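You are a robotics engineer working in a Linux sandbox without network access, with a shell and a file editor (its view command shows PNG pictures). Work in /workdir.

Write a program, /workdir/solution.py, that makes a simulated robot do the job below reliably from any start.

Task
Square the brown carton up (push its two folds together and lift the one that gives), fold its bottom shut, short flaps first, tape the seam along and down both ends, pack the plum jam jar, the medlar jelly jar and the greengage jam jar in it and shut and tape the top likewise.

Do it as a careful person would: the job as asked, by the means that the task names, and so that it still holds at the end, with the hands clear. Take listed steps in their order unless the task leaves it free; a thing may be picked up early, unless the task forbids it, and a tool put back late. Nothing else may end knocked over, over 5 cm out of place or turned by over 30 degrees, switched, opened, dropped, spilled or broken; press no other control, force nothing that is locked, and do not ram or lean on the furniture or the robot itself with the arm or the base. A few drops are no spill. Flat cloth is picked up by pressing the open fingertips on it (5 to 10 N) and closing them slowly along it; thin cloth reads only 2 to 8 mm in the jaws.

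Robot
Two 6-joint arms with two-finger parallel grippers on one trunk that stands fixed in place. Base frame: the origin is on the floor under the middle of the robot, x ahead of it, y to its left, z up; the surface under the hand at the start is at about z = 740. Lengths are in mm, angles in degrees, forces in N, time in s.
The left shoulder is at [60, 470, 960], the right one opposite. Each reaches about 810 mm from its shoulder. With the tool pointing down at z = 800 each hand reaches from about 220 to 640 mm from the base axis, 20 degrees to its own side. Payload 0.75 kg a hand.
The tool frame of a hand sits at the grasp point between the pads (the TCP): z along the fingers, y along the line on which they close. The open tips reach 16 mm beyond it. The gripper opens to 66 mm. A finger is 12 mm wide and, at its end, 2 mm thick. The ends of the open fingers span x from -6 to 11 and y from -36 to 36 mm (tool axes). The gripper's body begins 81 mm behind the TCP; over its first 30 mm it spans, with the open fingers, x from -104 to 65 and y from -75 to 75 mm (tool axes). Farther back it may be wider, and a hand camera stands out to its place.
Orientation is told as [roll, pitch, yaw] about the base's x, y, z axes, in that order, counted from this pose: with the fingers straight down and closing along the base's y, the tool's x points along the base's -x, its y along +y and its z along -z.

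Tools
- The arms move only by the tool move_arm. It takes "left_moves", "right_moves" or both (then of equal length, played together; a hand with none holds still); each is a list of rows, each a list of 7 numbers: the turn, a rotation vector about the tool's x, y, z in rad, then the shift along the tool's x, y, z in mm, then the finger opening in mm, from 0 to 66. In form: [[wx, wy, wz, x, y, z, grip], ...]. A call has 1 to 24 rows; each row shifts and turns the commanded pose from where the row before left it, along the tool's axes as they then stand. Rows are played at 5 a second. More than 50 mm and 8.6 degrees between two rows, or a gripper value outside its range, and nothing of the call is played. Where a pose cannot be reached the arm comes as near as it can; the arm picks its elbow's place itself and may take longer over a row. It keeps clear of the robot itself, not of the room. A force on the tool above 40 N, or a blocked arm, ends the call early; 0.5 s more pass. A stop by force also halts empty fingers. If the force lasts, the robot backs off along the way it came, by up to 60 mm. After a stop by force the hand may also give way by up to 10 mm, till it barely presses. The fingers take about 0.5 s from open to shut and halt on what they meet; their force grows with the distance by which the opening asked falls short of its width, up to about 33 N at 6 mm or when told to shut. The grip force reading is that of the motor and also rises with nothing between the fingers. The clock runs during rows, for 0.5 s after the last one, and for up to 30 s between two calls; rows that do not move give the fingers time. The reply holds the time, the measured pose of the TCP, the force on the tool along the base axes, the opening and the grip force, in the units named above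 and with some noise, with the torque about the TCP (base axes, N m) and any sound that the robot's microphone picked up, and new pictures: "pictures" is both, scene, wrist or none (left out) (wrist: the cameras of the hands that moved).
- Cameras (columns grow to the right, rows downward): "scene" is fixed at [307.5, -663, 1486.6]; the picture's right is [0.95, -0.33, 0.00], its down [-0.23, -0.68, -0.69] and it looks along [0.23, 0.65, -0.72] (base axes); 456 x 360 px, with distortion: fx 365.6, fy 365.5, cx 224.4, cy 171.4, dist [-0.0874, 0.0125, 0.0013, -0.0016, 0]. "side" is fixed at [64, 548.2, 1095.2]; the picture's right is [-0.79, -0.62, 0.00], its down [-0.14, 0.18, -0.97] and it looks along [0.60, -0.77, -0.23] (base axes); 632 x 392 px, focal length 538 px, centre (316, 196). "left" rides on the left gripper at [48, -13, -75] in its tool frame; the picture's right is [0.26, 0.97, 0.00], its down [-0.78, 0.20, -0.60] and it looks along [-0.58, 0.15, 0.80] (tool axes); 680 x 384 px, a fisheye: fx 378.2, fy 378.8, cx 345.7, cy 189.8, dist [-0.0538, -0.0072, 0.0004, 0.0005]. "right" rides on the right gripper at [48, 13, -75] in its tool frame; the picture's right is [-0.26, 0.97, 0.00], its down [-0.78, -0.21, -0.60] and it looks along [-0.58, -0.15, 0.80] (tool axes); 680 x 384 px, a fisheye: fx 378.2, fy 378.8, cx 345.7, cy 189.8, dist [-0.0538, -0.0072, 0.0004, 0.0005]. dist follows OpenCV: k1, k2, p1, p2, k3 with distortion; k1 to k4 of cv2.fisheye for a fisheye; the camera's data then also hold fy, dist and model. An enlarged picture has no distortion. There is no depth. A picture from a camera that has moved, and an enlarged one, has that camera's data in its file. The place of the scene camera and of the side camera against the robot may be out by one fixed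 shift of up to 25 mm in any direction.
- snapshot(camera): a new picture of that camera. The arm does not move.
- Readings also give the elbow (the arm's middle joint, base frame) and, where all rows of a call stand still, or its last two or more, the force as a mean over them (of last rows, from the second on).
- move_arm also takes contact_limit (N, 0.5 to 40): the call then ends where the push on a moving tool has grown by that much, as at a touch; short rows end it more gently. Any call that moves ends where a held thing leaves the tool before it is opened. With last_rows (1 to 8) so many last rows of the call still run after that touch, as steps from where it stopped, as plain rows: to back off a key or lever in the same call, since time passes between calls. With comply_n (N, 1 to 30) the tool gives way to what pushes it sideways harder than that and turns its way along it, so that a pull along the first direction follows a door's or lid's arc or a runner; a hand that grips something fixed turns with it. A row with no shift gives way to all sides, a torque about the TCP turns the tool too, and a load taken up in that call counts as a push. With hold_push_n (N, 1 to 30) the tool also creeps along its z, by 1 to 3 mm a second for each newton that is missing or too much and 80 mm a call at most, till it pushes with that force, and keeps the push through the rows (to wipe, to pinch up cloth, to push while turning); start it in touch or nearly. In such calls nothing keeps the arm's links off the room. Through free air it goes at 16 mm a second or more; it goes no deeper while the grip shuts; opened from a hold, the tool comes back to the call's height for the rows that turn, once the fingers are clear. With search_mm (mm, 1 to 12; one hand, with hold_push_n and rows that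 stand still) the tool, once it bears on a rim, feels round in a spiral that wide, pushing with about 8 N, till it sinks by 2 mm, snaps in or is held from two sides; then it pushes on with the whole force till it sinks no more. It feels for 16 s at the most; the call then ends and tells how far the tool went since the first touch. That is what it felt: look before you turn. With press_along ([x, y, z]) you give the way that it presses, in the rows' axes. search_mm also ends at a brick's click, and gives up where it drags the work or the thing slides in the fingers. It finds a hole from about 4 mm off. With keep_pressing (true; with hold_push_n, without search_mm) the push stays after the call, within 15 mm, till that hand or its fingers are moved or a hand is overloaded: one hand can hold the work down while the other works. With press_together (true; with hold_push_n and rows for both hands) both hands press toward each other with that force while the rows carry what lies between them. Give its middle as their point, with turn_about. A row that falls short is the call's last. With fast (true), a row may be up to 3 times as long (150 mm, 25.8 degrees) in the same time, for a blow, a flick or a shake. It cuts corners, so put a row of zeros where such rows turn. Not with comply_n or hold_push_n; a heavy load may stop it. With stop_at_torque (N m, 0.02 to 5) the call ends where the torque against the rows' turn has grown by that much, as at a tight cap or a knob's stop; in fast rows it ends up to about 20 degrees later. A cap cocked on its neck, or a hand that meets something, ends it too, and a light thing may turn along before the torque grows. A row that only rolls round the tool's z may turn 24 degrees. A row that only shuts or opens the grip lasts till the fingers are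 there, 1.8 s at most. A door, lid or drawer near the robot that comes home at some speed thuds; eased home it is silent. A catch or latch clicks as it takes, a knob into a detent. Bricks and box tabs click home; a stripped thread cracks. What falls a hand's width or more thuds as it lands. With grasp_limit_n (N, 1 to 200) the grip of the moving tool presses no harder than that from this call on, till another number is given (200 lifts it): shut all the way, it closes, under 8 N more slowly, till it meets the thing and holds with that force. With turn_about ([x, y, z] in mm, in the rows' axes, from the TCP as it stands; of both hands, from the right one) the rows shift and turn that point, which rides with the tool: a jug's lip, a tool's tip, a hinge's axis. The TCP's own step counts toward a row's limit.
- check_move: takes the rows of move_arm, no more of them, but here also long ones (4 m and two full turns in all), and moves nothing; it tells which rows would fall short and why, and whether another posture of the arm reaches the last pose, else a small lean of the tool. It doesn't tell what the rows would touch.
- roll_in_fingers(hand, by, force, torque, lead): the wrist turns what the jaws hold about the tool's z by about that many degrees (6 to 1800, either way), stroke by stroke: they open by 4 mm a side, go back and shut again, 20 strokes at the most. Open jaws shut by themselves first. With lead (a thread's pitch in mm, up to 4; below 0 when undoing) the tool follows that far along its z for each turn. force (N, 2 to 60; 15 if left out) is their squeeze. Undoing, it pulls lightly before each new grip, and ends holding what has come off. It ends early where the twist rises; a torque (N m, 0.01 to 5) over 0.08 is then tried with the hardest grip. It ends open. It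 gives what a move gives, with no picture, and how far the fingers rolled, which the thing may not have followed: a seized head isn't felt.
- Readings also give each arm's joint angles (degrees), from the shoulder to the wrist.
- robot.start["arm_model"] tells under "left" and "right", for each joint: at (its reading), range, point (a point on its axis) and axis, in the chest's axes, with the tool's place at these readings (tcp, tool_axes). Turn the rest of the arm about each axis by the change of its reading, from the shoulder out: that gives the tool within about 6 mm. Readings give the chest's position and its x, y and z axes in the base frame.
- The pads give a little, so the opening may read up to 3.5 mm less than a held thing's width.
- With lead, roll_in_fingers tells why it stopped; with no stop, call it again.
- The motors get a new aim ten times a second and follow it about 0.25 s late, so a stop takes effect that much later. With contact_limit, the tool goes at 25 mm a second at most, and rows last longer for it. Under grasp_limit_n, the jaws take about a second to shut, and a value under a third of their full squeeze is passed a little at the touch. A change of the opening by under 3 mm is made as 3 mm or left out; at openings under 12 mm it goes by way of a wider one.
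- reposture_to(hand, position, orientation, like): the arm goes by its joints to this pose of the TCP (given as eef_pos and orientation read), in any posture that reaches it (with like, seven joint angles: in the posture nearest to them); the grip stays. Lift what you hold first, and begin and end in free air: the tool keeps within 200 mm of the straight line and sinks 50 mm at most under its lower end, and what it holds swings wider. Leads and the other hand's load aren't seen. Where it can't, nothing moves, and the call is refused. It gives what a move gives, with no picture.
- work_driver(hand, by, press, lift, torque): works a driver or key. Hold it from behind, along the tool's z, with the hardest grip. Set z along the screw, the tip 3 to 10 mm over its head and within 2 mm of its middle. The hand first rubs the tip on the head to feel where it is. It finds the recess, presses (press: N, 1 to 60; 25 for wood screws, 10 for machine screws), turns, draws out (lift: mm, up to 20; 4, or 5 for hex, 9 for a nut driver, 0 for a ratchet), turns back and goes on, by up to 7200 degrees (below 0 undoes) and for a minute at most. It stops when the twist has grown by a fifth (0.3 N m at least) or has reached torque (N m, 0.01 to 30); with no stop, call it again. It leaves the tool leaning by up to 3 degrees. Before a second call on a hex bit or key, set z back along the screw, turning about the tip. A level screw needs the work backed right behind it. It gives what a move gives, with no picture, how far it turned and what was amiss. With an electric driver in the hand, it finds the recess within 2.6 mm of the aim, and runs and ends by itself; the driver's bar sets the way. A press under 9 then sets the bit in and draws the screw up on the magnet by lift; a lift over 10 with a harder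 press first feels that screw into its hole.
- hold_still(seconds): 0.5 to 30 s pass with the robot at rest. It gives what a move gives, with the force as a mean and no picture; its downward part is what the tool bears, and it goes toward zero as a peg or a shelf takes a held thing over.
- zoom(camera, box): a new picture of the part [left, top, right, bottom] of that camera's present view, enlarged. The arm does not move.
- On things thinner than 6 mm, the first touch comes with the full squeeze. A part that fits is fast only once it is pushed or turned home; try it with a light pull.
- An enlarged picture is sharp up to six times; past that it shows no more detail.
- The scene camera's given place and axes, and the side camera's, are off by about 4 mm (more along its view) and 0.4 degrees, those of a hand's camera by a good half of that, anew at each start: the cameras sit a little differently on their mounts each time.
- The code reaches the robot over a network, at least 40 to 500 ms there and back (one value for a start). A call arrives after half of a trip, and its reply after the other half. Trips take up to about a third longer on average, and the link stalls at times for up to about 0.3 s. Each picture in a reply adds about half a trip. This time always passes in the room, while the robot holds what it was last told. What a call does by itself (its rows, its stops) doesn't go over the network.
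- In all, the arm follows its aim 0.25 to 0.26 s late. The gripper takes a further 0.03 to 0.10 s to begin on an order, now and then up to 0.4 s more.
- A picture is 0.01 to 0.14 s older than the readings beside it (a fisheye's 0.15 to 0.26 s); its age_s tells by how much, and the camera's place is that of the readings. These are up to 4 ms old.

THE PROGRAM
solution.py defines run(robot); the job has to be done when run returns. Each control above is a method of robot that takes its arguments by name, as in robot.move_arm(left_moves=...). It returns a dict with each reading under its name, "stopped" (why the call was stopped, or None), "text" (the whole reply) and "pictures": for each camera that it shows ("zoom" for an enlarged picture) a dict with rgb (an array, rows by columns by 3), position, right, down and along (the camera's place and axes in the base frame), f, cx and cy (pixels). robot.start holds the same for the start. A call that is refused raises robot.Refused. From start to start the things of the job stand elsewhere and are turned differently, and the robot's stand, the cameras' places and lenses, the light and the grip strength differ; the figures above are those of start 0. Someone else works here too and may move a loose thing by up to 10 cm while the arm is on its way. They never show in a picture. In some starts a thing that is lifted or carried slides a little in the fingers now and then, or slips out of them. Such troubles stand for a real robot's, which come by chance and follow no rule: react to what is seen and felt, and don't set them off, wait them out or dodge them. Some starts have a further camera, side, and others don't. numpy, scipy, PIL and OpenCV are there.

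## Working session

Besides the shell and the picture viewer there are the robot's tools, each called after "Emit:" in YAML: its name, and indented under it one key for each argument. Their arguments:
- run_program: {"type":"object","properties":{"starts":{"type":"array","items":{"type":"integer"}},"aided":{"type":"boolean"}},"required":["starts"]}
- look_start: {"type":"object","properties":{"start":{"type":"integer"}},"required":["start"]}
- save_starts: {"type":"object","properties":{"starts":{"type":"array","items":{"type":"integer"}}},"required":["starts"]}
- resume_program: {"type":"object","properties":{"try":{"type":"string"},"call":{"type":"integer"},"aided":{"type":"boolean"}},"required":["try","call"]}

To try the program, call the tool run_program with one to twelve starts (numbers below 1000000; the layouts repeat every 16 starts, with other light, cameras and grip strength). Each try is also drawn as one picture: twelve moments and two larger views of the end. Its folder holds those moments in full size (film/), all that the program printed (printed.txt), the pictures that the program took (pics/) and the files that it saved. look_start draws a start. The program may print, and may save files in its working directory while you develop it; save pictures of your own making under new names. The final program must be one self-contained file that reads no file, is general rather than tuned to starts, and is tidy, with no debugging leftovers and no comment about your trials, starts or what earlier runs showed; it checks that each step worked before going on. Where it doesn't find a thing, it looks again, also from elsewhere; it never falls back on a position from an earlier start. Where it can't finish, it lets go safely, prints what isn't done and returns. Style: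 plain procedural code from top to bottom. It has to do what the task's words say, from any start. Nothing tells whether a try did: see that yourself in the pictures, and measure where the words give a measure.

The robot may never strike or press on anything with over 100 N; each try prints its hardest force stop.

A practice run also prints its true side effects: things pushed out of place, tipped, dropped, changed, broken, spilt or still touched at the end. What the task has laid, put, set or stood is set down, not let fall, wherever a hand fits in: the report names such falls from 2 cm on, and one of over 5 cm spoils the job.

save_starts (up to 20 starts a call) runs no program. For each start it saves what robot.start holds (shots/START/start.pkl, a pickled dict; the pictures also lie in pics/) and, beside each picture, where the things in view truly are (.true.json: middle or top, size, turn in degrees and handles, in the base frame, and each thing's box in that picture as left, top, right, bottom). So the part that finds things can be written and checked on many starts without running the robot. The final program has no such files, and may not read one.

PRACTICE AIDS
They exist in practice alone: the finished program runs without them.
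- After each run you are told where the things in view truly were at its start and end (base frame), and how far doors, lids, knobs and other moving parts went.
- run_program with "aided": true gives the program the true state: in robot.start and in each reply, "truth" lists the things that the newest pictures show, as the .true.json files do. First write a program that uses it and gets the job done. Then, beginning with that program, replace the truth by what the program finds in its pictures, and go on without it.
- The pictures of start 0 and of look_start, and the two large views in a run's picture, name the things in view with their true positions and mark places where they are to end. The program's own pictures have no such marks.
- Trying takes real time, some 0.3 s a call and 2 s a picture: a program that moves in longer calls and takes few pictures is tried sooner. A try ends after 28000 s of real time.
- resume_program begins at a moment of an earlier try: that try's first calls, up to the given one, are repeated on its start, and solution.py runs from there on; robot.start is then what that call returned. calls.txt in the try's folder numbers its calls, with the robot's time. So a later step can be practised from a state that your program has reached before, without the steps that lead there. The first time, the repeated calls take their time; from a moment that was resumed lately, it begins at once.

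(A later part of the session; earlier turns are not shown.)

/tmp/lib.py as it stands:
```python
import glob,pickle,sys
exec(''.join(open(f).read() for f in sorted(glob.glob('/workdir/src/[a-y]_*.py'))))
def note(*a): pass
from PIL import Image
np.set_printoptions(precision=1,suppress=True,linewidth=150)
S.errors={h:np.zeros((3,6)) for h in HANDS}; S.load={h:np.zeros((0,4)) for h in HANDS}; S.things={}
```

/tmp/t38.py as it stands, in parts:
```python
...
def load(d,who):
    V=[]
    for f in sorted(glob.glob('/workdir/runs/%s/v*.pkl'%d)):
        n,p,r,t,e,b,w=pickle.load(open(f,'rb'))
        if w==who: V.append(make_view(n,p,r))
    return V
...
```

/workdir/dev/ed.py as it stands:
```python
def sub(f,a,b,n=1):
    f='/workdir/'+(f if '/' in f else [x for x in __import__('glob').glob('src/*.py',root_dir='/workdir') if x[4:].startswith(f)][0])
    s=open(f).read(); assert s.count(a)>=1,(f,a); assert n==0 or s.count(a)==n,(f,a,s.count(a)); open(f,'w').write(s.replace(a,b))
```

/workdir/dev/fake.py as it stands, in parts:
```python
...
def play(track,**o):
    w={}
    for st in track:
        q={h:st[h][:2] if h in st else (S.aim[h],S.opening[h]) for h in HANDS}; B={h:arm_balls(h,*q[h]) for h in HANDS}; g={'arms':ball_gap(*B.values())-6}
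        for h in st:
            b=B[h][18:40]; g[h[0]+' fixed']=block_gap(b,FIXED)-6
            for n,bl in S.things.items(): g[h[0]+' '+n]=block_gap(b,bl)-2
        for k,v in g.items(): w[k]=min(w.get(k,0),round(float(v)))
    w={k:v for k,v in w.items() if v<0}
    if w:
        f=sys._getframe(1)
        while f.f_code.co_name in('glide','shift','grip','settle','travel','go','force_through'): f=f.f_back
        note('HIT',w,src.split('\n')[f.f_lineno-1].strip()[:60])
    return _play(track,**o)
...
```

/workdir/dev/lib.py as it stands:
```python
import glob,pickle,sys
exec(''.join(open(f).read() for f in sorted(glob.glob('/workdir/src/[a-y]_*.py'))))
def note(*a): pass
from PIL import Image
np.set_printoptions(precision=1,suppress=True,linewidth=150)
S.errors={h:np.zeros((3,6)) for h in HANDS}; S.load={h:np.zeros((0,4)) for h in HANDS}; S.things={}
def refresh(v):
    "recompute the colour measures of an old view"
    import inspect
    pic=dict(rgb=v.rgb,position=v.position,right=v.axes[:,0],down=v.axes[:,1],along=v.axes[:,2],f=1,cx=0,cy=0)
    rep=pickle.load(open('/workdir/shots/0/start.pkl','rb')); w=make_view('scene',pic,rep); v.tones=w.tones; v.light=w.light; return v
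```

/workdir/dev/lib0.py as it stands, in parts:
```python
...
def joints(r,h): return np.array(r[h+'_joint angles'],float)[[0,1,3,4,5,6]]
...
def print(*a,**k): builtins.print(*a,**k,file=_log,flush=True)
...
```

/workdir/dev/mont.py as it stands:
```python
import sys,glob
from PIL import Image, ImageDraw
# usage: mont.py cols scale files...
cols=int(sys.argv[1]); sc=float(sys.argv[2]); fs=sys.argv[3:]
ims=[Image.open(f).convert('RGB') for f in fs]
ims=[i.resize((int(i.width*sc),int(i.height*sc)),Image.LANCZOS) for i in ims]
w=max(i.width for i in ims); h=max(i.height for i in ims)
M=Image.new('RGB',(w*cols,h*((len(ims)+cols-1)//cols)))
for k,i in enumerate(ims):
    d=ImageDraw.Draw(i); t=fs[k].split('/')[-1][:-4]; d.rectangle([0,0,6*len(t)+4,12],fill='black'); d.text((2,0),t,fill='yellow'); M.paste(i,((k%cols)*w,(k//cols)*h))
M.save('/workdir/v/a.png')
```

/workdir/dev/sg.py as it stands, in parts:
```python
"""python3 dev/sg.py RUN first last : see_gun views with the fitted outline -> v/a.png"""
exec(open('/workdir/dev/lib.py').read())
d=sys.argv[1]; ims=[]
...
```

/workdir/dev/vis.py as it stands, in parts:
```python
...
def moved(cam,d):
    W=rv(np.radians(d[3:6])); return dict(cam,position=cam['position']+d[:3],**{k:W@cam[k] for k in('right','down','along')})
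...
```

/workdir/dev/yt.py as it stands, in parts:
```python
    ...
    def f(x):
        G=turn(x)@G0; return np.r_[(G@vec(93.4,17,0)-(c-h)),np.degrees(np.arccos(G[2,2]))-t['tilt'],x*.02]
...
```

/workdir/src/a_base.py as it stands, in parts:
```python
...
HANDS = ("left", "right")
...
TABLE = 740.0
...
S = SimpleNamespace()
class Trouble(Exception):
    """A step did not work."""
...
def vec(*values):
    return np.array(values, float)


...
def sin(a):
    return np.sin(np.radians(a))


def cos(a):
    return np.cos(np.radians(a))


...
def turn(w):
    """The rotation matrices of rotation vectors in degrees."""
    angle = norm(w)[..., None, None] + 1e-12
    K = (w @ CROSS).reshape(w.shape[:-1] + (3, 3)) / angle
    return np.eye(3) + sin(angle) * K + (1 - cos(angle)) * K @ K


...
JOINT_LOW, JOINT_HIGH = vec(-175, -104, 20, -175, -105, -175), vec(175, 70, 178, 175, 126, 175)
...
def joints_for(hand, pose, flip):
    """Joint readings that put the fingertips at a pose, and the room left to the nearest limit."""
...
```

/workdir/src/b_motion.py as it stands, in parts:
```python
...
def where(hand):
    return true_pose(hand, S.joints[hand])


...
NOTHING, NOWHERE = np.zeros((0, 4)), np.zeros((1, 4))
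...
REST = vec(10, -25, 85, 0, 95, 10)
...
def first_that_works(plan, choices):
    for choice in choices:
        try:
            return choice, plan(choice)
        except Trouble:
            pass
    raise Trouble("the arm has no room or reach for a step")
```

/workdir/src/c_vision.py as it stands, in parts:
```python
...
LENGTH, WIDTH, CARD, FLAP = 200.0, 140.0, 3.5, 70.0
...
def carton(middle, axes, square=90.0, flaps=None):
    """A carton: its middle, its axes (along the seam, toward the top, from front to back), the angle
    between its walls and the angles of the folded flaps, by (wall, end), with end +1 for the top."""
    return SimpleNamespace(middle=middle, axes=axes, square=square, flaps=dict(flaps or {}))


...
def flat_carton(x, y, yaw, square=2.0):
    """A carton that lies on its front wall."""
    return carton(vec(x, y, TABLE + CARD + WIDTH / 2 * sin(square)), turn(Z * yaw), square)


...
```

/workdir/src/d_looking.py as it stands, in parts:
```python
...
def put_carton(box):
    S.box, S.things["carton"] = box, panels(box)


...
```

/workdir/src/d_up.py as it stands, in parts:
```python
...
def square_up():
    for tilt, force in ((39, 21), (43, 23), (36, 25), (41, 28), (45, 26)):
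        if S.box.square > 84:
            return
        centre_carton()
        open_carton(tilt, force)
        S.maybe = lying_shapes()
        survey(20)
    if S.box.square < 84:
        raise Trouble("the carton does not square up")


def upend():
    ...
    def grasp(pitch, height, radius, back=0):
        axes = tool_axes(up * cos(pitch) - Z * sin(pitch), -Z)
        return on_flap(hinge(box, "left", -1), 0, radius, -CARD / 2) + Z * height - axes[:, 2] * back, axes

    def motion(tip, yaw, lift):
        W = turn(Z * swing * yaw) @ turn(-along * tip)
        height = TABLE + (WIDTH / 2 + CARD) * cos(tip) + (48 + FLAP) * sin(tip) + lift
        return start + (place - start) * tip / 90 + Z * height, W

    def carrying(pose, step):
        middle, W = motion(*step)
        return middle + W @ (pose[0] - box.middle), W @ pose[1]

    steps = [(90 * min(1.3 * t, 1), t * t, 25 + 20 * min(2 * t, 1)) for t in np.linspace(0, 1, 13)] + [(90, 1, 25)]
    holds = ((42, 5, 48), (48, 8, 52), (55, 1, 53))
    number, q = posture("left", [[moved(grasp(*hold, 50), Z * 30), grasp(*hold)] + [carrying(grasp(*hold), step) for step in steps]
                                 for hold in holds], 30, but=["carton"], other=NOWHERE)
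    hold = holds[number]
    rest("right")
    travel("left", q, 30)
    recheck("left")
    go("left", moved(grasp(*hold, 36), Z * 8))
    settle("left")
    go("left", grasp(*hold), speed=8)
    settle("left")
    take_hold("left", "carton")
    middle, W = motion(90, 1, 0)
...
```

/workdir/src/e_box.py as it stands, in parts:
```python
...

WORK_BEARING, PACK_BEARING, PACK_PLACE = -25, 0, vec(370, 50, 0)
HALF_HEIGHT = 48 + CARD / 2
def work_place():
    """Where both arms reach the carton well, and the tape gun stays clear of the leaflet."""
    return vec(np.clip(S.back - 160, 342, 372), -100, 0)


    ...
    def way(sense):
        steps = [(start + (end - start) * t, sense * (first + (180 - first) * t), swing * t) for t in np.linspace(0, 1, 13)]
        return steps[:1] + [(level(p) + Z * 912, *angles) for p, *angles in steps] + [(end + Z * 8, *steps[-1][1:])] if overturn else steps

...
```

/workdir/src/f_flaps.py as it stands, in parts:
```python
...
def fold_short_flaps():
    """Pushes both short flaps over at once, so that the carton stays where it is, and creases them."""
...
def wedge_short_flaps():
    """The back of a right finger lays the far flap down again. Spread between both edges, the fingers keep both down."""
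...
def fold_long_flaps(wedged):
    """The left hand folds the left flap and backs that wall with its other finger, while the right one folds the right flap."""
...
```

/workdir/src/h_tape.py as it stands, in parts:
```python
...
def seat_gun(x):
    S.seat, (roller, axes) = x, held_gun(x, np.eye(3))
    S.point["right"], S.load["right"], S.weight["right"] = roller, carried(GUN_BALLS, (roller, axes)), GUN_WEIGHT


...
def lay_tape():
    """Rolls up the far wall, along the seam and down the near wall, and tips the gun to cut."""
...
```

```bash
cd /workdir
cat > dev/reach.py <<'EOF'
"""kinematic-only harness: trial(fn, box, errors) -> '' or the trouble's text"""
exec(open('/workdir/dev/lib.py').read())
import copy
CKS=[pickle.load(open(f,'rb'))[0] for f in sorted(glob.glob('/workdir/runs/07*/ck_3.pkl')+glob.glob('/workdir/runs/066*/ck_3.pkl'))]
def truth(*a,**k): pass
def roller_truth(): pass
def note(*a): pass
def travel(hand,q,opening=None,pace=1): S.aim[hand]=S.joints[hand]=q; S.opening[hand]=S.opening[hand] if opening is None else opening
ROOM=[]
def play(track,**o):
    for step in track:
        for h,(q,op,push) in step.items():
            S.aim[h]=S.joints[h]=q; S.opening[h]=op; S.push[h]=push
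            ROOM.append((min((q-JOINT_LOW).min(),(JOINT_HIGH-q).min()),h,int(np.argmin(np.minimum(q-JOINT_LOW,JOINT_HIGH-q)))))
    return True
def nothing(*a,**k): return 0
recheck=settle=survey=see_gun=correct=wait=nothing
def take_hold(hand,thing,*a,**k): S.held[hand]=thing
def width(h): return 50
def touch_down(*hands): return {h:where(h)[0][2] for h in hands}
def trial(fn,box,k=0,keep=('leaflet',)):
    s=copy.deepcopy(CKS[k%len(CKS)]); vars(S).update(s); S.things={n:b for n,b in S.things.items() if n in keep}
    for h in HANDS: S.aim[h]=S.joints[h]=REST
    put_carton(box); ROOM.clear()
    try: fn(); return ''
    except Trouble as t:
        import traceback; tb=traceback.extract_tb(sys.exc_info()[2]); return str(t)[4:9].strip()+':'+'/'.join(f.name for f in tb[1:] if f.name not in('posture','glide','go','force_through','<lambda>','shift'))
def stood(x,y,yaw,end=-1,sq=90,flaps=None):
    R=turn(Z*yaw)@turn(X*90*end); return carton(vec(x,y,858 if end<0 else 790),R,sq,flaps)
EOF
cat > /tmp/t2.py <<'EOF'
exec(open('/workdir/dev/reach.py').read())
print(len(CKS),[round(c['back']) for c in CKS])
for c in CKS: print(c['errors']['left'][0],c['errors']['right'][0])
import collections
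def flaps(): fold_short_flaps(); wedge_short_flaps(); fold_long_flaps(True)
def tape():
    S.squint=np.zeros(6); seat_gun(S.squint); lay_tape()
for name,fn in (('flaps',flaps),('tape',tape)):
  for end in (-1,1):
    print(name,end); why=collections.Counter()
    for yaw in (-32,-25,-18):
        print(' yaw',yaw,end=' | ')
        for y in (-120,-100,-80):
            for x in (330,345,360,375,390):
                r=[trial(fn,stood(x,y,yaw,end),k,()) for k in range(0,len(CKS),3)]; why.update(r)
                print(sum(not t for t in r),end=' ')
            print(end='| ')
        print()
    print(why)
EOF
time python3 /tmp/t2.py
```

```text
13 [743, 608, 609, 748, 490, 743, 609, 576, 650, 685, 710, 495, 705]
[ 1.4  0.2  0.2 -4.9  0.2 -1. ] [ 1.1 -0.2  0.9 -4.  -0.4  0.5]
[-0.3  0.2 -0.2  0.3 -0.   2.5] [ 0.6 -0.2 -0.1 -1.9 -0.4 -1.1]
[ 0.8  0.4 -0.2 -1.8 -0.4  2. ] [ 0.4 -0.1  0.3 -3.1  1.7 -0.1]
[-0.7 -0.4  0.7  0.1  0.7 -3.3] [ 1.  -0.1 -0.1 -1.8 -1.6 -1.5]
[ 0.4  0.2 -0.5  0.6 -0.1 -3.2] [ 0.   0.4  0.2 -2.5  2.2  2.4]
[ 1.4  0.1  0.3 -4.9  0.2 -1. ] [ 1.1 -0.1  1.  -4.1 -0.5  0.8]
[ 0.8  0.4 -0.2 -1.8 -0.4  2. ] [ 0.4  0.   0.3 -3.   1.8  0. ]
[ 1.2  0.6 -0.  -4.1 -0.5 -2. ] [ 0.5  0.   0.2 -1.5 -0.1 -0.3]
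[ 0.4 -0.3 -0.1 -1.9  2.6  3.1] [ 0.9  0.1 -0.1 -3.   2.3 -2.7]
[ 1.4  0.4  0.1 -3.3 -1.5  1. ] [ 0.1  0.1  0.9 -2.   0.4 -1. ]
[-1.6 -0.1  0.8  3.7 -0.7 -1.3] [-0.9 -0.4 -0.   2.2 -0.5 -0.5]
[ 0.4  0.2 -0.5  0.6 -0.1 -3.2] [ 0.1  0.2  0.2 -2.5  2.2  2.5]
[ 1.2  0.3 -0.8 -3.  -2.1 -1.8] [-0.2  0.2  0.  -0.8 -0.1  0.4]
flaps -1
 yaw -32 | 5 5 5 5 0 | 3 5 5 5 5 | 0 3 5 5 0 | 
 yaw -25 | 5 5 5 5 0 | 5 5 5 1 0 | 5 5 5 0 0 | 
 yaw -18 | 5 5 5 0 0 | 5 5 0 0 0 | 5 0 0 0 0 | 
Counter({'': 137, 'right:flaps/fold_short_flaps': 74, 'right:flaps/wedge_short_flaps': 9, 'left:flaps/fold_long_flaps': 5})
flaps 1
 yaw -32 | 5 5 5 5 0 | 4 5 5 5 5 | 1 4 5 5 5 | 
 yaw -25 | 5 5 5 5 5 | 5 5 5 5 5 | 5 5 5 5 5 | 
 yaw -18 | 5 5 5 5 3 | 5 5 5 5 0 | 5 5 5 0 0 | 
Counter({'': 197, 'right:flaps/fold_short_flaps': 17, 'right:flaps/wedge_short_flaps': 6, 'left:flaps/fold_long_flaps': 5})
tape -1
 yaw -32 | 5 5 5 5 5 | 5 5 5 5 5 | 5 5 5 5 5 | 
 yaw -25 | 5 5 5 5 5 | 5 5 5 5 5 | 5 5 5 5 5 | 
 yaw -18 | 5 5 5 5 5 | 5 5 5 5 5 | 5 5 5 5 5 | 
Counter({'': 225})
tape 1
 yaw -32 | 5 5 5 5 5 | 5 5 5 5 5 | 5 5 5 5 5 | 
 yaw -25 | 5 5 5 5 5 | 5 5 5 5 5 | 5 5 5 5 5 | 
 yaw -18 | 5 5 5 5 5 | 5 5 5 5 5 | 5 5 5 5 5 | 
Counter({'': 225})
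real	1m3.359s
user	1m3.321s
sys	0m0.060s
```

```bash
cd /workdir; python3 - <<'EOF'
exec(open('/workdir/dev/ed.py').read())
sub('e_box','WORK_BEARING, PACK_BEARING, PACK_PLACE = -25,','WORK_BEARING, PACK_BEARING, PACK_PLACE = -27,')
sub('e_box','np.clip(S.back - 160, 342, 372), -100, 0','np.clip(S.back - 160, 342, 360), -108, 0')
EOF
cat > /tmp/t3.py <<'EOF'
exec(open('/workdir/dev/reach.py').read())
import collections
why=collections.Counter()
for yaw in (-102,-90,-78):
    print(' yaw',yaw,end=' | ')
    for y in (-130,-90,-50,-10,30):
        for x in (345,365,385,405,425):
            r=[trial(upend,flat_carton(x,y,yaw,86),k,()) for k in range(0,len(CKS),4)]; why.update(r)
            print(sum(not t for t in r),end=' ')
        print(end='| ')
    print()
print(why)
def dbg(x,y,yaw):
    global posture
    def posture(hand,ways,*a,**k):
        for poses in ways:
            for flip in (1,-1):
                q,room=map(np.array,zip(*[joints_for(hand,p,flip) for p in poses])); print(flip,np.round(room)); 
                if flip==1: print('   ',q[1],q[2],q[-2])
        raise Trouble('xxxxxxxx')
    trial(upend,flat_carton(x,y,yaw,86),0,())
dbg(410,-89,-87); dbg(405,-10,-90)
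EOF
time python3 /tmp/t3.py
```

```text
 yaw -102 | 0 0 0 0 0 | 0 0 0 0 0 | 1 0 0 0 0 | 1 1 1 1 0 | 4 4 2 1 1 | 
 yaw -90 | 0 0 0 0 0 | 1 1 0 0 0 | 4 4 2 1 1 | 4 4 4 4 4 | 4 4 4 4 4 | 
 yaw -78 | 1 0 0 0 0 | 4 4 3 1 0 | 4 4 4 4 4 | 4 4 4 4 4 | 4 4 4 4 4 | 
Counter({'left:upend': 156, '': 144})
1 [38. 30. 33. 38. 39. 38. 29. 13. -7. -9.  6. 26. 36. 40. 44. 43.]
    [ 77.1  39.9  87.4 -52.8  60.1 116.7] [ 77.1  37.1  87.1 -51.4  61.9 113.6] [ 53.2  25.9  72.7  45.7  64.8 106.3]
-1 [ 37.  30.  33.  33.  20.   9.  -1.   1. -13. -15.  -3.  10.  20.  30.  40.  42.]
1 [ 39.  32.  35.  39.  39.  37.  24.   5. -11. -11.   6.  28.  36.  41.  45.  44.]
    [ 75.7  38.1  86.6 -45.6  58.4 110.1] [ 75.7  35.4  86.  -44.1  60.6 107.2] [51.2 24.6 77.1 53.6 62.8 99.4]
-1 [ 36.  32.  35.  25.  13.   2.  -7.  -5. -19. -18.  -3.   9.  20.  31.  42.  44.]
1 [ 40.  32.  35.  38.  38.  35.  22.   1. -11.  -9.  11.  29.  35.  41.  45.  44.]
    [ 73.4  37.7  85.3 -37.2  56.4 102.7] [ 73.4  35.1  84.5 -35.9  58.9 100.1] [50.2 24.8 80.7 63.2 60.8 91.5]
-1 [ 29.  32.  31.  17.   5.  -4.   4.  -8. -19. -16.  -1.  10.  21.  32.  44.  44.]
1 [52. 42. 46. 51. 52. 50. 43. 31. 19.  9. 12. 25. 35. 40. 44. 43.]
    [ 74.4  27.7 111.9 -63.   50.8 127.5] [ 74.4  24.2 111.5 -60.2  52.4 123. ] [ 53.2  25.9  72.7  45.7  64.8 106.3]
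-1 [46. 42. 46. 37. 21.  9. -1.  1. -0. -5. -2.  8. 19. 29. 40. 42.]
1 [54. 45. 47. 51. 52. 49. 38. 27. 14.  4. 11. 26. 35. 41. 45. 44.]
    [ 72.7  25.4 110.9 -54.7  48.  118.7] [ 72.7  22.1 110.3 -51.8  50.1 114.3] [51.2 24.6 77.1 53.6 62.8 99.4]
-1 [42. 45. 47. 28. 14.  2. -7.  5. -5. -9. -3.  8. 19. 30. 42. 44.]
1 [52. 42. 45. 51. 50. 47. 35. 24. 13.  7. 15. 28. 34. 40. 45. 44.]
    [ 69.9  25.  109.3 -45.1  44.9 108.7] [ 69.9  21.8 108.5 -42.3  47.6 104.6] [50.2 24.8 80.7 63.2 60.8 91.5]
-1 [33. 40. 37. 19.  6. -5.  4.  3. -6. -8. -1.  9. 20. 31. 44. 44.]
real	0m7.743s
user	0m7.767s
sys	0m0.056s
```

```bash
cd /workdir; python3 - <<'EOF'
exec(open('/workdir/dev/ed.py').read())
sub('d_up','''    def motion(tip, yaw, lift):
        W = turn(Z * swing * yaw) @ turn(-along * tip)
        height = TABLE + (WIDTH / 2 + CARD) * cos(tip) + (48 + FLAP) * sin(tip) + lift
        return start + (place - start) * tip / 90 + Z * height, W
''','''    def motion(tip, yaw, lift, detour=0):
        W = turn(Z * swing * yaw) @ turn(-along * tip)
        height = TABLE + (WIDTH / 2 + CARD) * cos(tip) + (48 + FLAP) * sin(tip) + lift
        return start + (place - start) * tip / 90 + Y * detour + Z * height, W
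''')
sub('d_up','''    steps = [(90 * min(1.3 * t, 1), t * t, 25 + 20 * min(2 * t, 1)) for t in np.linspace(0, 1, 13)] + [(90, 1, 25)]
    holds = ((42, 5, 48), (48, 8, 52), (55, 1, 53))
    number, q = posture("left", [[moved(grasp(*hold, 50), Z * 30), grasp(*hold)] + [carrying(grasp(*hold), step) for step in steps]
                                 for hold in holds], 30, but=["carton"], other=NOWHERE)
    hold = holds[number]
''','''    def way(detour):
        return [(90 * min(1.3 * t, 1), t * t, 25 + 20 * min(2 * t, 1), detour * sin(180 * t)) for t in np.linspace(0, 1, 13)] + [(90, 1, 25)]

    def plan(detour):
        ways = [[moved(grasp(*hold, 50), Z * 30), grasp(*hold)] + [carrying(grasp(*hold), step) for step in way(detour)] for hold in holds]
        return posture("left", ways, 30, but=["carton"], other=NOWHERE, spare=6)

    holds = ((42, 5, 48), (48, 8, 52), (55, 1, 53))
    detour, (number, q) = first_that_works(plan, range(0, 151, 30))
    hold, steps = holds[number], way(detour)
''')
sub('d_up','if S.box.square > 84:','if S.box.square > 78:')
sub('d_up','if S.box.square < 84:','if S.box.square < 78:')
EOF
sed -i 's/^dbg.*//; s/for y in (-130,-90,-50,-10,30)/for y in (-220,-160,-100,-40,30,100)/; s/for x in (345,365,385,405,425)/for x in (335,365,400,435,470)/; s/(-102,-90,-78)/(-112,-102,-90,-78,-68)/' /tmp/t3.py; time python3 /tmp/t3.py
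```

```text
 yaw -112 | 4 4 4 4 4 | 4 4 4 4 4 | 4 4 4 4 4 | 4 4 4 4 4 | 4 4 4 4 4 | 4 4 4 4 4 | 
 yaw -102 | 4 4 4 4 4 | 4 4 4 4 4 | 4 4 4 4 4 | 4 4 4 4 4 | 4 4 4 4 4 | 4 4 4 4 4 | 
 yaw -90 | 4 3 0 0 0 | 4 4 4 4 4 | 4 4 4 4 4 | 4 4 4 4 4 | 4 4 4 4 4 | 4 4 4 4 4 | 
 yaw -78 | 0 0 0 0 0 | 4 4 4 4 0 | 4 4 4 4 4 | 4 4 4 4 4 | 4 4 4 4 4 | 4 4 4 4 4 | 
 yaw -68 | 0 0 0 0 0 | 0 0 0 0 0 | 4 4 4 4 4 | 4 4 4 4 4 | 4 4 4 4 4 | 4 4 4 4 4 | 
Counter({'': 523, 'arm h:upend/first_that_works': 77})
real	0m32.278s
user	0m32.381s
sys	0m0.076s
```

```bash
cd /workdir; for s in 9 20; do echo == $s; sed -n '/CK 9/,$p' runs/070_start$s/log.txt | grep -vE "^\(|TRUE|^gun|^tape" | head -42 | cut -c1-150; done
```

```text
== 9
CK 9 t 5537.2
hold tape gun 22 (3.9 -1.4 2.1)
   seat (-8.4 -1.5 2.4 0.22 18.8 -0.48) 0.98
TROUBLE tape_seam the right arm cannot reach t 5559.9
survey 0.98 C (374 -103 789) yaw 153 up (-0 -0 57) sq 88 fb:90 bb:85 lb:96 rb:79 ft:48 bt:52 lt:90 rt:87
  is C (370 -102 790) yaw 154 up (0 0 57) sq 88 lb:90 fb:90 lt:88 ft:48 bb:90 bt:52 rb:90 rt:88
hold tape gun 22 (1.7 -0.31 0.38)
   seat (-2.3 -1.2 -1.2 -0.09 2.4 0.02) 0.89
   seat (-3.5 -2.3 -1.2 -0.06 2 0.12) 0.87
recheck hold_long_flaps 1 3
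held C (371 -105 790) yaw 154 up (-0 0 57) sq 88 lb:90 fb:90 lt:90 ft:90 bb:90 bt:90 rb:90 rt:90 L (2 0 2) (-5 9 27) 24 R (1 1 6) (-2 -1 -4) 22
   seat (0.21 -2 -1.3 -0.87 2.1 1.2) 0.86
posture left 19.7 0 (46 43 62 37 52 123)
   seat (0.4 -1.3 -1.1 -1.1 1.9 3.9) 0.85
   seat (0.45 -1.3 0.5 0.63 0.92 -1.5) 0.87
   seat (0.18 -1.6 -0.32 -0.7 0.19 -4.6) 0.88
   seat (0.18 -0.9 -0.13 -2.1 1.7 -2.5) 0.88
   seat (-0.36 -0.5 0.18 -1.3 2.9 -1.9) 0.85
   seat (-0.07 -0.46 -0.21 -1.4 3.1 -2.1) 0.85
survey 0.92 C (375 -106 789) yaw 153 up (-0 -0 57) sq 88 fb:90 bb:85 lb:96 rb:79 ft:85 bt:83 lt:89 rt:84
  is C (371 -105 790) yaw 154 up (-0 -0 57) sq 88 lb:90 fb:90 lt:90 ft:90 bb:90 bt:90 rb:90 rt:90
hold tape gun 22 (-1.6 0.93 -0.62)
   seat (0.69 -0.95 -1.2 -0.42 -1.6 -0.02) 0.89
   seat (-0.69 -2 1.1 -0.27 -2.2 0.98) 0.88
recheck hold_long_flaps 1 1.5
held C (374 -107 790) yaw 153 up (-0 -0 57) sq 88 lb:90 fb:90 lt:90 ft:90 bb:90 bt:90 rb:90 rt:90 L (-2 -1 1) (-5 4 24) 24 R (3 3 7) (-2 -2 -4) 22
   seat (2.1 -1.7 1.4 -0.9 -0.91 2) 0.87
posture left 19.8 0 (47 43 60 37 52 124)
   seat (1.2 -1.5 2.6 -1.9 1.2 4.3) 0.82
   seat (0.84 -0.76 2.3 -0.5 0.55 -0.43) 0.88
   seat (1.4 -1.4 3.2 0.95 -2.7 -7.3) 0.87
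   seat (1.3 -0.56 4.5 2.5 -1.9 -8.1) 0.89
   seat (2.6 -0.39 4.6 5.1 -2.3 -12) 0.86
   seat (1.3 -0.55 2.6 2 4.5 -22) 0.89
survey 0.93 C (378 -108 789) yaw 153 up (-0 -0 57) sq 88 fb:90 bb:85 lb:96 rb:79 ft:85 bt:82 lt:89 rt:83
  is C (374 -108 790) yaw 154 up (0 -0 57) sq 88 lb:90 fb:90 lt:90 ft:90 bb:90 bt:90 rb:90 rt:90
hold tape gun 22 (2.9 -1.5 1.4)
   seat (-4.5 -1.6 1.8 0.4 9.6 0.16) 0.94
TROUBLE tape_seam the right arm cannot reach t 6036.9
survey 0.88 C (377 -108 789) yaw 153 up (0 -0 57) sq 88 fb:90 bb:85 lb:96 rb:79 ft:80 bt:70 lt:87 rt:83
  is C (374 -108 790) yaw 154 up (0 -0 57) sq 88 lb:90 fb:90 lt:90 ft:90 bb:90 bt:90 rb:90 rt:90
hold tape gun 22 (-0.67 0.15 -0.33)
== 20
CK 9 t 3225.0
hold tape gun 22 (2.1 0.91 0.65)
   seat (-6.7 -3.4 -2.4 0.23 14.8 0.66) 0.89
TROUBLE tape_seam the right arm cannot reach t 3257.3
survey 1 C (374 -106 789) yaw 154 up (-0 -0 57) sq 90 fb:90 bb:84 lb:80 rb:81 ft:48 bt:51 lt:87 rt:86
  is C (382 -106 790) yaw 153 up (0 0 57) sq 90 lb:90 fb:90 bb:90 lt:87 ft:48 rb:90 bt:50 rt:87
hold tape gun 22 (-0.3 -1 -1.7)
   seat (-4.5 -3.5 -1.8 0.58 14.3 0.6) 0.79
TROUBLE tape_seam the right arm cannot reach t 3335.6
survey 1 C (374 -106 789) yaw 154 up (0 -0 57) sq 90 fb:90 bb:84 lb:80 rb:81 ft:48 bt:51 lt:87 rt:85
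  is C (382 -106 790) yaw 153 up (0 0 57) sq 90 lb:90 fb:90 bb:90 lt:87 ft:48 rb:90 bt:50 rt:87
hold tape gun 22 (-1.3 -1.5 -0.58)
   seat (-2 -3.6 -1.7 0.62 2.3 0.6) 0.85
   seat (-1.9 -2 -1.3 -0.17 3.1 -0.05) 0.85
recheck hold_long_flaps 0.95 2
held C (383 -108 790) yaw 153 up (0 0 57) sq 90 lb:90 fb:90 bb:90 lt:90 ft:90 rb:90 bt:90 rt:90 L (-1 1 1) (-8 17 25) 24 R (1 1 -3) (-2 -0 -3) 22
   seat (0.46 -1.2 -1.8 -1.1 5 -4.1) 0.89
posture left 19 0 (48 44 60 36 47 119)
   seat (-0.76 -3.7 1.5 0.84 5.7 1.9) 0.84
   seat (-1.3 -2.4 -1.2 0.72 4.8 -1.4) 0.89
   seat (-0.18 -2.1 -1.7 0.22 5.8 -3.4) 0.88
   seat (-0.23 -1.6 -1.5 0.45 7.7 -1.5) 0.89
   seat (-0.03 -1.6 -1.3 0.92 7.7 -1.5) 0.89
   seat (-0.52 -1.7 -1.5 0.93 7.6 -2) 0.9
survey 0.93 C (376 -108 789) yaw 154 up (0 -0 57) sq 90 fb:90 bb:84 lb:80 rb:81 ft:84 bt:83 lt:87 rt:84
  is C (384 -109 790) yaw 153 up (-0 -0 57) sq 90 lb:90 fb:90 bb:90 lt:90 ft:90 rb:90 bt:90 rt:90
hold tape gun 22 (-0.22 1 -0.68)
   seat (-3.1 -3.6 -1.7 0.74 6.3 0.5) 0.88
   seat (-2.7 -1.9 -1.5 0.33 6.6 0.26) 0.83
recheck hold_long_flaps 1 1.9
held C (387 -113 790) yaw 153 up (0 -0 57) sq 90 lb:90 fb:90 bb:90 lt:90 ft:90 rb:90 bt:90 rt:90 L (0 -1 1) (-7 8 32) 23 R (-4 -2 -0) (-1 1 -3) 22
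   seat (-0.36 -1 -1.8 -1 6 -1.2) 0.88
posture left 19.1 0 (48 44 59 35 48 119)
   seat (-0.62 -3.1 1.2 -0.04 7.6 3.8) 0.86
   seat (-1.7 -2.8 -1 1.2 5.7 -1.2) 0.88
   seat (-1.5 -2.2 -0.94 1.4 3.6 -8.2) 0.89
   seat (-1.2 -1.3 -1.5 3.2 4.8 -9.7) 0.89
   seat (-1.6 -1.9 -0.55 5.9 5.9 -12.8) 0.82
   seat (6.5 0.29 -0.32 4 2.4 0.81) 0.51
survey 0.96 C (379 -112 789) yaw 153 up (0 -0 57) sq 90 fb:90 bb:84 lb:80 rb:81 ft:84 bt:82 lt:87 rt:81
  is C (387 -113 790) yaw 153 up (0 0 57) sq 90 lb:90 fb:90 bb:90 lt:90 ft:90 rb:90 bt:90 rt:90
hold tape gun 22 (-0.19 1.1 0.01)
```

```bash
cd /workdir; sed -n '/CK 7/,$p' runs/070_start17/log.txt | head -24 | cut -c1-150; echo == 23; sed -n '1,/CK 2/p' runs/070_start23/log.txt | cut -c1-170; echo == 9;  sed -n '1,/CK 2/p' runs/070_start9/log.txt | cut -c1-170
```

```text
CK 7 t 3446.8
recheck carry_box 0.95 2.7
carried C (370 55 793) yaw -179 up (-1 -0 57) sq 90 bb:90 fb:90 lb:90 rb:90 L (3 4 1) (2 11 2) 66 R (-3 6 0) (-8 -13 2) 66
survey 0.96 C (369 53 788) yaw -178 up (0 -0 57) sq 90 fb:90 bb:81 lb:81 rb:80
  is C (369 51 790) yaw -178 up (-0 0 57) sq 90 bb:90 fb:90 lb:90 rb:90
plum jam jar (505 396 772) False 0.79 0.63
plum jam jar (504 396 772) False 0.89 0.82
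plum jam jar (503 395 772) False 0.75 0.64
plum jam jar (505 396 772) False 0.89 0.84
plum jam jar (503 395 772) False 0.77 0.61
plum jam jar (504 395 772) False 0.89 0.8
TROUBLE pack_jars the plum jam jar does not stay in reach t 3568.3
survey 0.97 C (368 52 789) yaw -178 up (-0 -0 57) sq 90 fb:90 bb:81 lb:81 rb:80
  is C (369 51 790) yaw -178 up (-0 0 57) sq 90 bb:90 fb:90 lb:90 rb:90
inside plum jam jar:((266 85 0) 0 0.16) medlar jelly jar:((266 85 0) 0 0.16) greengage jam jar:((266 85 0) 0 0.16)
plum jam jar (504 395 772) False 0.84 0.99
medlar jelly jar (590 400 772) False 0.83 1
greengage jam jar (550 313 772) False 0.87 1
plum jam jar (504 395 772) False 0.74 0.7
plum jam jar (505 395 772) False 0.88 0.84
plum jam jar (504 396 772) False 0.75 0.63
plum jam jar (505 396 772) False 0.88 0.82
plum jam jar (504 396 772) False 0.73 0.67
plum jam jar (505 396 772) False 0.9 0.84
== 23
calibrated (453 -258 -119) 6 (1.5 0.19 0.35 -3.2 -1.5 1.3) (0.4 0.09 0.75 -1.9 0.47 -0.84)
plum jam jar:((354 206 0) 0 0.71) medlar jelly jar:((586 -18 0) 0 0.53) greengage jam jar:((318 58 0) 0 0.79) ((476 -596 0) 0 0.8) ((685 -285 0) 0 0.97)
CK 1 t 140.7
plum jam jar (352 208 772) False 0.75 0.99
hold jar 47 (0.35 1.3 -1.6)
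greengage jam jar (315 63 772) False 0.8 0.94
hold jar 47 (0.72 -0.67 0.67)
medlar jelly jar (584 -8.3 772) False 0.46 0.71
medlar jelly jar (594 -15 772) False 0.73 0.8
medlar jelly jar (559 -3 772) False 0.35 0.57
medlar jelly jar (593 -15.6 772) False 0.47 0.79
medlar jelly jar (593 -16.4 766) 169 0.85 0.5
medlar jelly jar (593 -15.6 772) False 0.61 0.87
medlar jelly jar (557 -2.9 772) False 0.37 0.5
medlar jelly jar (594 -15.5 772) False 0.47 0.79
medlar jelly jar (593 -16.1 766) 170 0.84 0.5
medlar jelly jar (594 -15.3 772) False 0.6 0.87
TROUBLE park_jars the medlar jelly jar does not stay in reach t 272.2
survey 0.99 C (452 -258 746) yaw -119 up (50 -27 -0) sq 2 
  is C (459 -256 746) yaw -118 up (51 -27 0) sq 2 
plum jam jar (592 401 772) False 0.87 1
medlar jelly jar (593 -15.2 772) False 0.83 1
greengage jam jar (502 398 772) False 0.85 0.95
medlar jelly jar (590 -14.1 772) False 0.58 1
hold jar 50 (2.1 -0.15 0.71)
medlar jelly jar (442 65 772) False 0.66 1
hold jar 49 (0.4 -2.7 -2.3)
medlar jelly jar (446 64 772) False 0.66 1
hold jar 49 (0.75 -1.5 -1.1)
medlar jelly jar (445 66 772) False 0.7 1
hold jar 49 (0.89 0.98 0.79)
medlar jelly jar (446 69 772) False 0.65 1
hold jar 49 (-0.16 0.11 -0.99)
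medlar jelly jar (446 66 772) False 0.7 1
hold jar 49 (-0.07 1.5 -0.99)
medlar jelly jar (444 65 772) False 0.69 1
hold jar 50 (0.18 0.04 0.11)
medlar jelly jar (440 65 772) False 0.64 1
hold jar 48 (3 1.9 3.3)
medlar jelly jar (442 60 772) False 0.63 1
hold jar 49 (1.1 0.8 1.5)
medlar jelly jar (437 68 772) False 0.65 1
hold jar 50 (0.29 -0.62 -0.86)
medlar jelly jar (440 61 772) False 0.63 1
hold jar 49 (-1.9 -1.2 -2.2)
medlar jelly jar (439 62 772) False 0.68 1
hold jar 49 (-0.27 0.49 -0.93)
TROUBLE park_jars the jars do not stay aside t 694.3
survey 0.99 C (453 -258 745) yaw -119 up (50 -27 -0) sq 2 
  is C (459 -256 746) yaw -118 up (51 -27 0) sq 2 
plum jam jar (593 400 772) False 0.87 1
medlar jelly jar (447 63 772) False 0.82 1
greengage jam jar (502 397 772) False 0.87 1
medlar jelly jar (447 64 772) False 0.71 1
hold jar 47 (-1.5 -0.05 -0.83)
CK 2 t 788.6
== 9
calibrated (406 -249 -90) 6 (1.3 0.33 -0.68 -2.9 -2.2 -1.5) (0.21 0.13 0.14 -0.76 -0.21 0.56)
plum jam jar:((338 18 0) 0 0.85) medlar jelly jar:((402 150 0) 0 0.55) greengage jam jar:((606 -50 0) 0 0.67) ((488 -580 0) 8 0.69) ((705 -250 0) 0 0.97)
CK 1 t 118.3
medlar jelly jar (408 155 772) False 0.68 1
hold jar 47 (0.54 -0.53 -0.08)
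plum jam jar (339 21 772) False 0.68 0.87
hold jar 47 (-0.04 -0.61 -0.7)
greengage jam jar (607 -51 772) False 0.67 0.85
hold jar 49 (0.91 0.46 1.8)
greengage jam jar (444 61 772) False 0.8 0.9
hold jar 48 (1.7 0.14 0.3)
greengage jam jar (438 59 772) False 0.82 0.85
hold jar 48 (1.1 0.71 0.93)
greengage jam jar (442 67 772) False 0.82 0.85
hold jar 49 (-0.7 -0.21 -1.7)
greengage jam jar (438 61 772) False 0.82 0.78
hold jar 48 (-0.08 -0.48 -1.3)
greengage jam jar (440 58 772) False 0.75 0.75
hold jar 48 (-1.8 -0.97 0.4)
greengage jam jar (444 62 772) False 0.82 0.92
hold jar 48 (0.17 0.63 1.1)
greengage jam jar (438 60 772) False 0.79 0.78
hold jar 48 (-0.73 -0.53 0.84)
greengage jam jar (444 66 772) False 0.82 0.92
hold jar 49 (-0.71 -2.5 -2.4)
greengage jam jar (444 65 772) False 0.82 0.86
hold jar 48 (-0.47 0.42 2.9)
TROUBLE park_jars the jars do not stay aside t 416.1
survey 0.99 C (406 -250 745) yaw -90 up (57 -0 -0) sq 1.7 
  is C (405 -250 746) yaw -90 up (57 0 -0) sq 2 
plum jam jar (502 397 772) False 0.73 0.92
medlar jelly jar (590 399 772) False 0.84 0.98
greengage jam jar (447 62 772) False 0.87 0.98
greengage jam jar (446 62 772) False 0.83 0.8
hold jar 47 (-0.59 0.44 -0.5)
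CK 2 t 487.0
```

```bash
cd /workdir; for s in 6 20 9 17 23; do echo == $s; sed -n '/CK 4/,/CK 6/p' runs/070_start$s/log.txt | cut -c1-190; done; python3 dev/mont.py 3 0.8 "runs/070_start6/73_short held.png" runs/070_start6/74_wedged.png runs/070_start6/87_wedged.png "runs/070_start20/65_short held.png" runs/070_start20/66_wedged.png runs/070_start20/81_wedged.png
```

```text
== 6
CK 4 t 505.9
recheck upend 0.93 2.7
hold carton 2.2 (-0.33 -0.9 -0.91)
upended C (341 -96 867) yaw -24 up (-4 2 -57) sq 90 lb:-4 L (0 -0 -1) (1 -1 -4) 2 R (-2 4 3) (1 0 -0) 66
survey 0.78 C (344 -108 857) yaw -25 up (-0 0 -57) sq 86 
survey 0.76 C (344 -108 857) yaw -25 up (-0 0 -57) sq 86 
survey 0.77 C (344 -108 857) yaw -25 up (-0 0 -57) sq 85 
  is C (349 -102 859) yaw -25 up (-0 0 -57) sq 86 
CK 5 t 565.2
recheck fold_short_flaps 0.81 3
short held C (353 -102 859) yaw -25 up (-0 -0 -57) sq 87 lb:105 rb:102 L (2 1 -3) (3 -4 2) 0 R (-1 2 -1) (-2 1 4) 0
posture right 24 0 (41 24 68 25 99 155)
wedged C (354 -113 859) yaw -24 up (0 0 -57) sq 93 ft:8 lb:93 rb:67 L (-0 3 -6) (2 -7 -0) 0 R (6 -4 -0) (3 -1 26) 42
STOP stopped in row 2 (right hand): the force on the tool passed its limit at 43 N (the readings are from after the stop); the commanded pose is now the measured one
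TROUBLE <lambda> a hand is blocked t 634.5
survey 0.8 C (338 -128 857) yaw -22 up (-0 -0 -57) sq 90 bb:5 lb:69 rb:82
survey 0.81 C (339 -127 857) yaw -22 up (-1 -0 -57) sq 90 bb:6 lb:69 rb:81
  is C (344 -122 859) yaw -21 up (0 -0 -57) sq 91 lb:66 bb:4 rb:41
recheck carry_box 0.75 3.5
carried C (346 -96 859) yaw -24 up (0 0 -57) sq 90 ft:-4 lb:56 bt:4 bb:4 rb:41 L (-0 -1 3) (4 11 4) 66 R (0 0 1) (-8 -14 10) 64
survey 0.88 C (340 -102 857) yaw -25 up (-0 0 -57) sq 90 bb:4 lb:58 rb:83
  is C (346 -96 859) yaw -25 up (0 -0 -57) sq 90 lb:55 bb:4 rb:41
recheck fold_short_flaps 0.62 2
short held C (344 -96 859) yaw -24 up (0 -0 -57) sq 90 lb:101 bb:4 rb:102 L (1 -0 0) (2 -1 4) 0 R (-2 2 -1) (-2 2 4) 0
wedged C (343 -103 859) yaw -25 up (0 0 -57) sq 90 lb:95 bb:4 rb:90 L (-1 1 -7) (2 -8 0) 0 R (-2 -1 -7) (3 -0 8) 43
left long C (339 -104 859) yaw -24 up (0 0 -57) sq 90 ft:4 lb:96 bb:90 rb:92 L (-8 -4 -3) (4 2 9) 66 R (-5 -2 -8) (-2 -3 9) 44
right long C (348 -99 859) yaw -23 up (0 0 -57) sq 90 ft:3 lb:90 bt:3 fb:90 bb:85 rb:90 L (1 0 0) (6 1 5) 66 R (-0 0 1) (-3 -5 8) 0
survey 0.93 C (337 -107 858) yaw -22 up (-0 0 -57) sq 90 fb:48 bb:50 lb:88 rb:89
  is C (343 -102 859) yaw -21 up (0 -0 -57) sq 90 lb:87 fb:48 bb:50 rb:87
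CK 6 t 837.5
== 20
CK 4 t 534.5
recheck upend 0.98 2.8
hold carton 2.2 (-0.63 -0.29 0.12)
upended C (373 -101 867) yaw -27 up (-4 2 -57) sq 91 lb:-4 L (-1 -1 0) (1 -2 1) 2 R (-0 -0 2) (1 0 0) 66
survey 0.83 C (373 -107 859) yaw -26 up (-0 1 -57) sq 85 
  is C (381 -107 859) yaw -26 up (0 0 -57) sq 86 
CK 5 t 583.5
recheck fold_short_flaps 0.92 2.4
short held C (381 -106 859) yaw -26 up (0 0 -57) sq 87 lb:103 rb:104 L (2 1 -2) (3 -5 5) 0 R (-1 -0 -1) (-0 3 2) 0
posture right 23 0 (38 29 60 26 102 160)
wedged C (377 -116 859) yaw -23 up (-0 0 -57) sq 93 lb:98 ft:5 rb:74 L (-1 -2 -6) (1 -7 -1) 0 R (-2 -1 -6) (-0 0 20) 41
STOP stopped in row 2 (left hand): the arm was blocked (hand on something outside); the commanded pose is now the measured one
TROUBLE <lambda> a hand is blocked t 667.1
survey 0.86 C (361 -124 859) yaw -21 up (-0 0 -57) sq 91 bb:6 lb:79 rb:87
  is C (369 -124 859) yaw -21 up (0 0 -57) sq 91 lb:75 bb:6 rb:48
recheck carry_box 0.69 3.6
carried C (378 -102 859) yaw -25 up (-0 -0 -57) sq 91 lb:68 bb:5 ft:-3 rb:48 bt:9 L (-1 -2 2) (-0 13 8) 66 R (-0 -2 2) (-11 -14 10) 66
survey 0.95 C (370 -102 858) yaw -25 up (-0 -0 -57) sq 90 bb:6 lb:71 rb:85
  is C (378 -101 859) yaw -25 up (0 0 -57) sq 91 lb:68 bb:5 rb:48
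posture right 22 0 (27 48 24 32 114 158)
recheck fold_short_flaps 0.58 5.5
TROUBLE <lambda> the carton is not where it was t 775.1
REACH right:((27 50 18 33 117 160) -3.8)
REACH right:((27 50 18 33 117 160) -3.4)
REACH right:((27 51 18 33 117 160) -4.5)
survey 0.94 C (370 -101 858) yaw -25 up (-0 0 -57) sq 90 bb:5 lb:70 rb:89
  is C (378 -101 859) yaw -25 up (0 0 -57) sq 91 lb:68 bb:5 rb:48
recheck fold_short_flaps 0.58 4.2
short held C (375 -101 859) yaw -25 up (-0 0 -57) sq 90 lb:102 bb:6 rb:105 L (-0 -0 0) (1 -2 5) 0 R (-1 1 -0) (-2 2 4) 0
wedged C (375 -107 859) yaw -27 up (-0 0 -57) sq 90 lb:92 bb:6 rb:89 L (-2 -1 -6) (2 -8 -1) 0 R (-1 1 -1) (1 -1 5) 43
left long C (370 -107 859) yaw -26 up (-0 -0 -57) sq 91 lb:94 bb:90 rb:91 L (-9 -4 -2) (-5 10 7) 66 R (-5 1 -4) (-2 -3 7) 43
right long C (377 -106 859) yaw -24 up (-0 0 -57) sq 92 lb:90 fb:90 bb:89 rb:90 L (-5 -2 -0) (2 7 5) 66 R (-2 3 2) (-7 -7 12) 0
survey 0.95 C (368 -108 859) yaw -22 up (0 0 -57) sq 90 fb:49 bb:50 lb:87 rb:88
  is C (376 -108 859) yaw -23 up (0 0 -57) sq 90 lb:87 fb:50 bb:50 rb:87
CK 6 t 923.1
== 9
CK 4 t 721.0
recheck upend 1 2.3
hold carton 2.3 (1.2 -1.3 1.1)
upended C (364 -98 866) yaw -25 up (-4 2 -57) sq 90 lb:-4 L (1 1 -1) (-0 -0 -1) 2 R (-2 2 4) (0 0 0) 66
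survey 0.85 C (377 -103 859) yaw -25 up (-0 1 -57) sq 86 
  is C (374 -102 859) yaw -24 up (-0 0 -57) sq 86 
CK 5 t 768.1
recheck fold_short_flaps 0.93 2.5
short held C (375 -102 859) yaw -24 up (-0 -0 -57) sq 87 lb:102 rb:104 L (0 1 0) (-0 5 2) 0 R (-2 1 -2) (-6 -1 2) 0
posture right 24 0 (39 30 58 23 106 156)
wedged C (373 -108 859) yaw -26 up (0 0 -57) sq 88 lb:92 rb:91 L (0 -1 -7) (2 -6 -0) 0 R (-1 -1 -5) (1 -1 7) 42
left long C (368 -109 859) yaw -25 up (0 -0 -57) sq 88 lb:93 ft:6 bb:90 rb:92 L (-7 -4 -3) (-3 7 5) 66 R (-5 -3 -8) (-1 -4 10) 42
right long C (372 -104 859) yaw -24 up (-0 -0 -57) sq 87 lb:90 fb:90 bb:88 bt:6 rb:90 L (-1 -1 -2) (5 -0 3) 66 R (-1 2 1) (-3 -4 9) 0
survey 0.96 C (373 -106 859) yaw -24 up (-0 0 -57) sq 87 fb:48 bb:52 lb:89 rb:90
  is C (369 -106 859) yaw -23 up (0 -0 -57) sq 88 lb:88 fb:48 bb:52 rb:88
CK 6 t 872.2
== 17
CK 4 t 512.4
recheck upend 1 2.7
hold carton 2.2 (-0.83 1.6 -0.97)
upended C (368 -100 865) yaw -25 up (-3 2 -57) sq 90 lb:-3 L (1 0 -1) (3 -3 -3) 2 R (-2 -1 5) (1 -0 -0) 66
survey 0.95 C (373 -103 858) yaw -24 up (-0 1 -57) sq 87 
  is C (373 -104 859) yaw -25 up (-0 0 -57) sq 88 
CK 5 t 564.0
recheck fold_short_flaps 0.94 1.4
short held C (377 -101 859) yaw -25 up (-0 0 -57) sq 88 lb:107 rb:104 L (0 1 -3) (2 -2 4) 0 R (-1 2 -1) (-3 0 3) 0
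wedged C (373 -108 859) yaw -24 up (0 -0 -57) sq 89 lb:94 rb:89 L (-1 -2 -8) (2 -6 -1) 0 R (-0 -0 -2) (4 2 2) 45
left long C (365 -109 859) yaw -20 up (-0 0 -57) sq 91 bb:90 lb:96 rb:91 L (-6 -4 -3) (8 -2 6) 66 R (-6 -3 -4) (-2 -3 3) 46
right long C (372 -104 859) yaw -20 up (-0 -0 -57) sq 91 bb:88 fb:90 lb:90 bt:8 rb:90 L (1 1 -1) (5 -0 2) 66 R (-1 0 1) (-1 -5 11) 0
survey 0.99 C (368 -105 859) yaw -17.6 up (-0 -0 -57) sq 89 fb:48 bb:51 lb:87 rb:88
  is C (368 -107 859) yaw -18 up (0 0 -57) sq 90 bb:51 fb:48 lb:87 rb:87
CK 6 t 684.5
== 23
CK 4 t 1124.7
recheck upend 1 3.8
hold carton 2.6 (0.54 -5.2 1.9)
upended C (367 -98 875) yaw -25 up (-5 2 -57) sq 90 lb:-4 L (-0 0 -1) (-4 6 -2) 3 R (1 -1 2) (0 -0 0) 66
survey 0.91 C (370 -103 858) yaw -24 up (-0 1 -57) sq 90 
  is C (372 -101 859) yaw -24 up (0 0 -57) sq 90 
CK 5 t 1187.2
recheck fold_short_flaps 0.97 2.6
short held C (377 -98 859) yaw -27 up (0 0 -57) sq 91 lb:103 rb:109 L (2 0 2) (2 -2 5) 0 R (-1 -1 -5) (4 4 2) 0
wedged C (373 -100 859) yaw -27 up (0 0 -57) sq 89 lb:90 rb:87 L (-1 -0 -8) (2 -7 -0) 0 R (-2 1 -1) (2 0 4) 42
left long C (367 -103 859) yaw -26 up (0 0 -57) sq 90 lb:94 bb:90 rb:91 ft:3 L (-1 -1 -2) (12 -3 5) 66 R (-7 -2 -6) (-3 -4 5) 42
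right long C (368 -102 858) yaw -23 up (-0 -0 -57) sq 89 lb:90 bb:86 fb:90 rb:90 bt:11 L (-1 -1 1) (9 -6 4) 66 R (-1 2 1) (-3 -2 9) 0
survey 0.96 C (364 -109 857) yaw -23 up (-0 0 -57) sq 89 fb:50 bb:52 lb:87 rb:89
  is C (366 -106 859) yaw -23 up (-0 0 -57) sq 89 lb:87 bb:52 fb:50 rb:87
CK 6 t 1324.4
```

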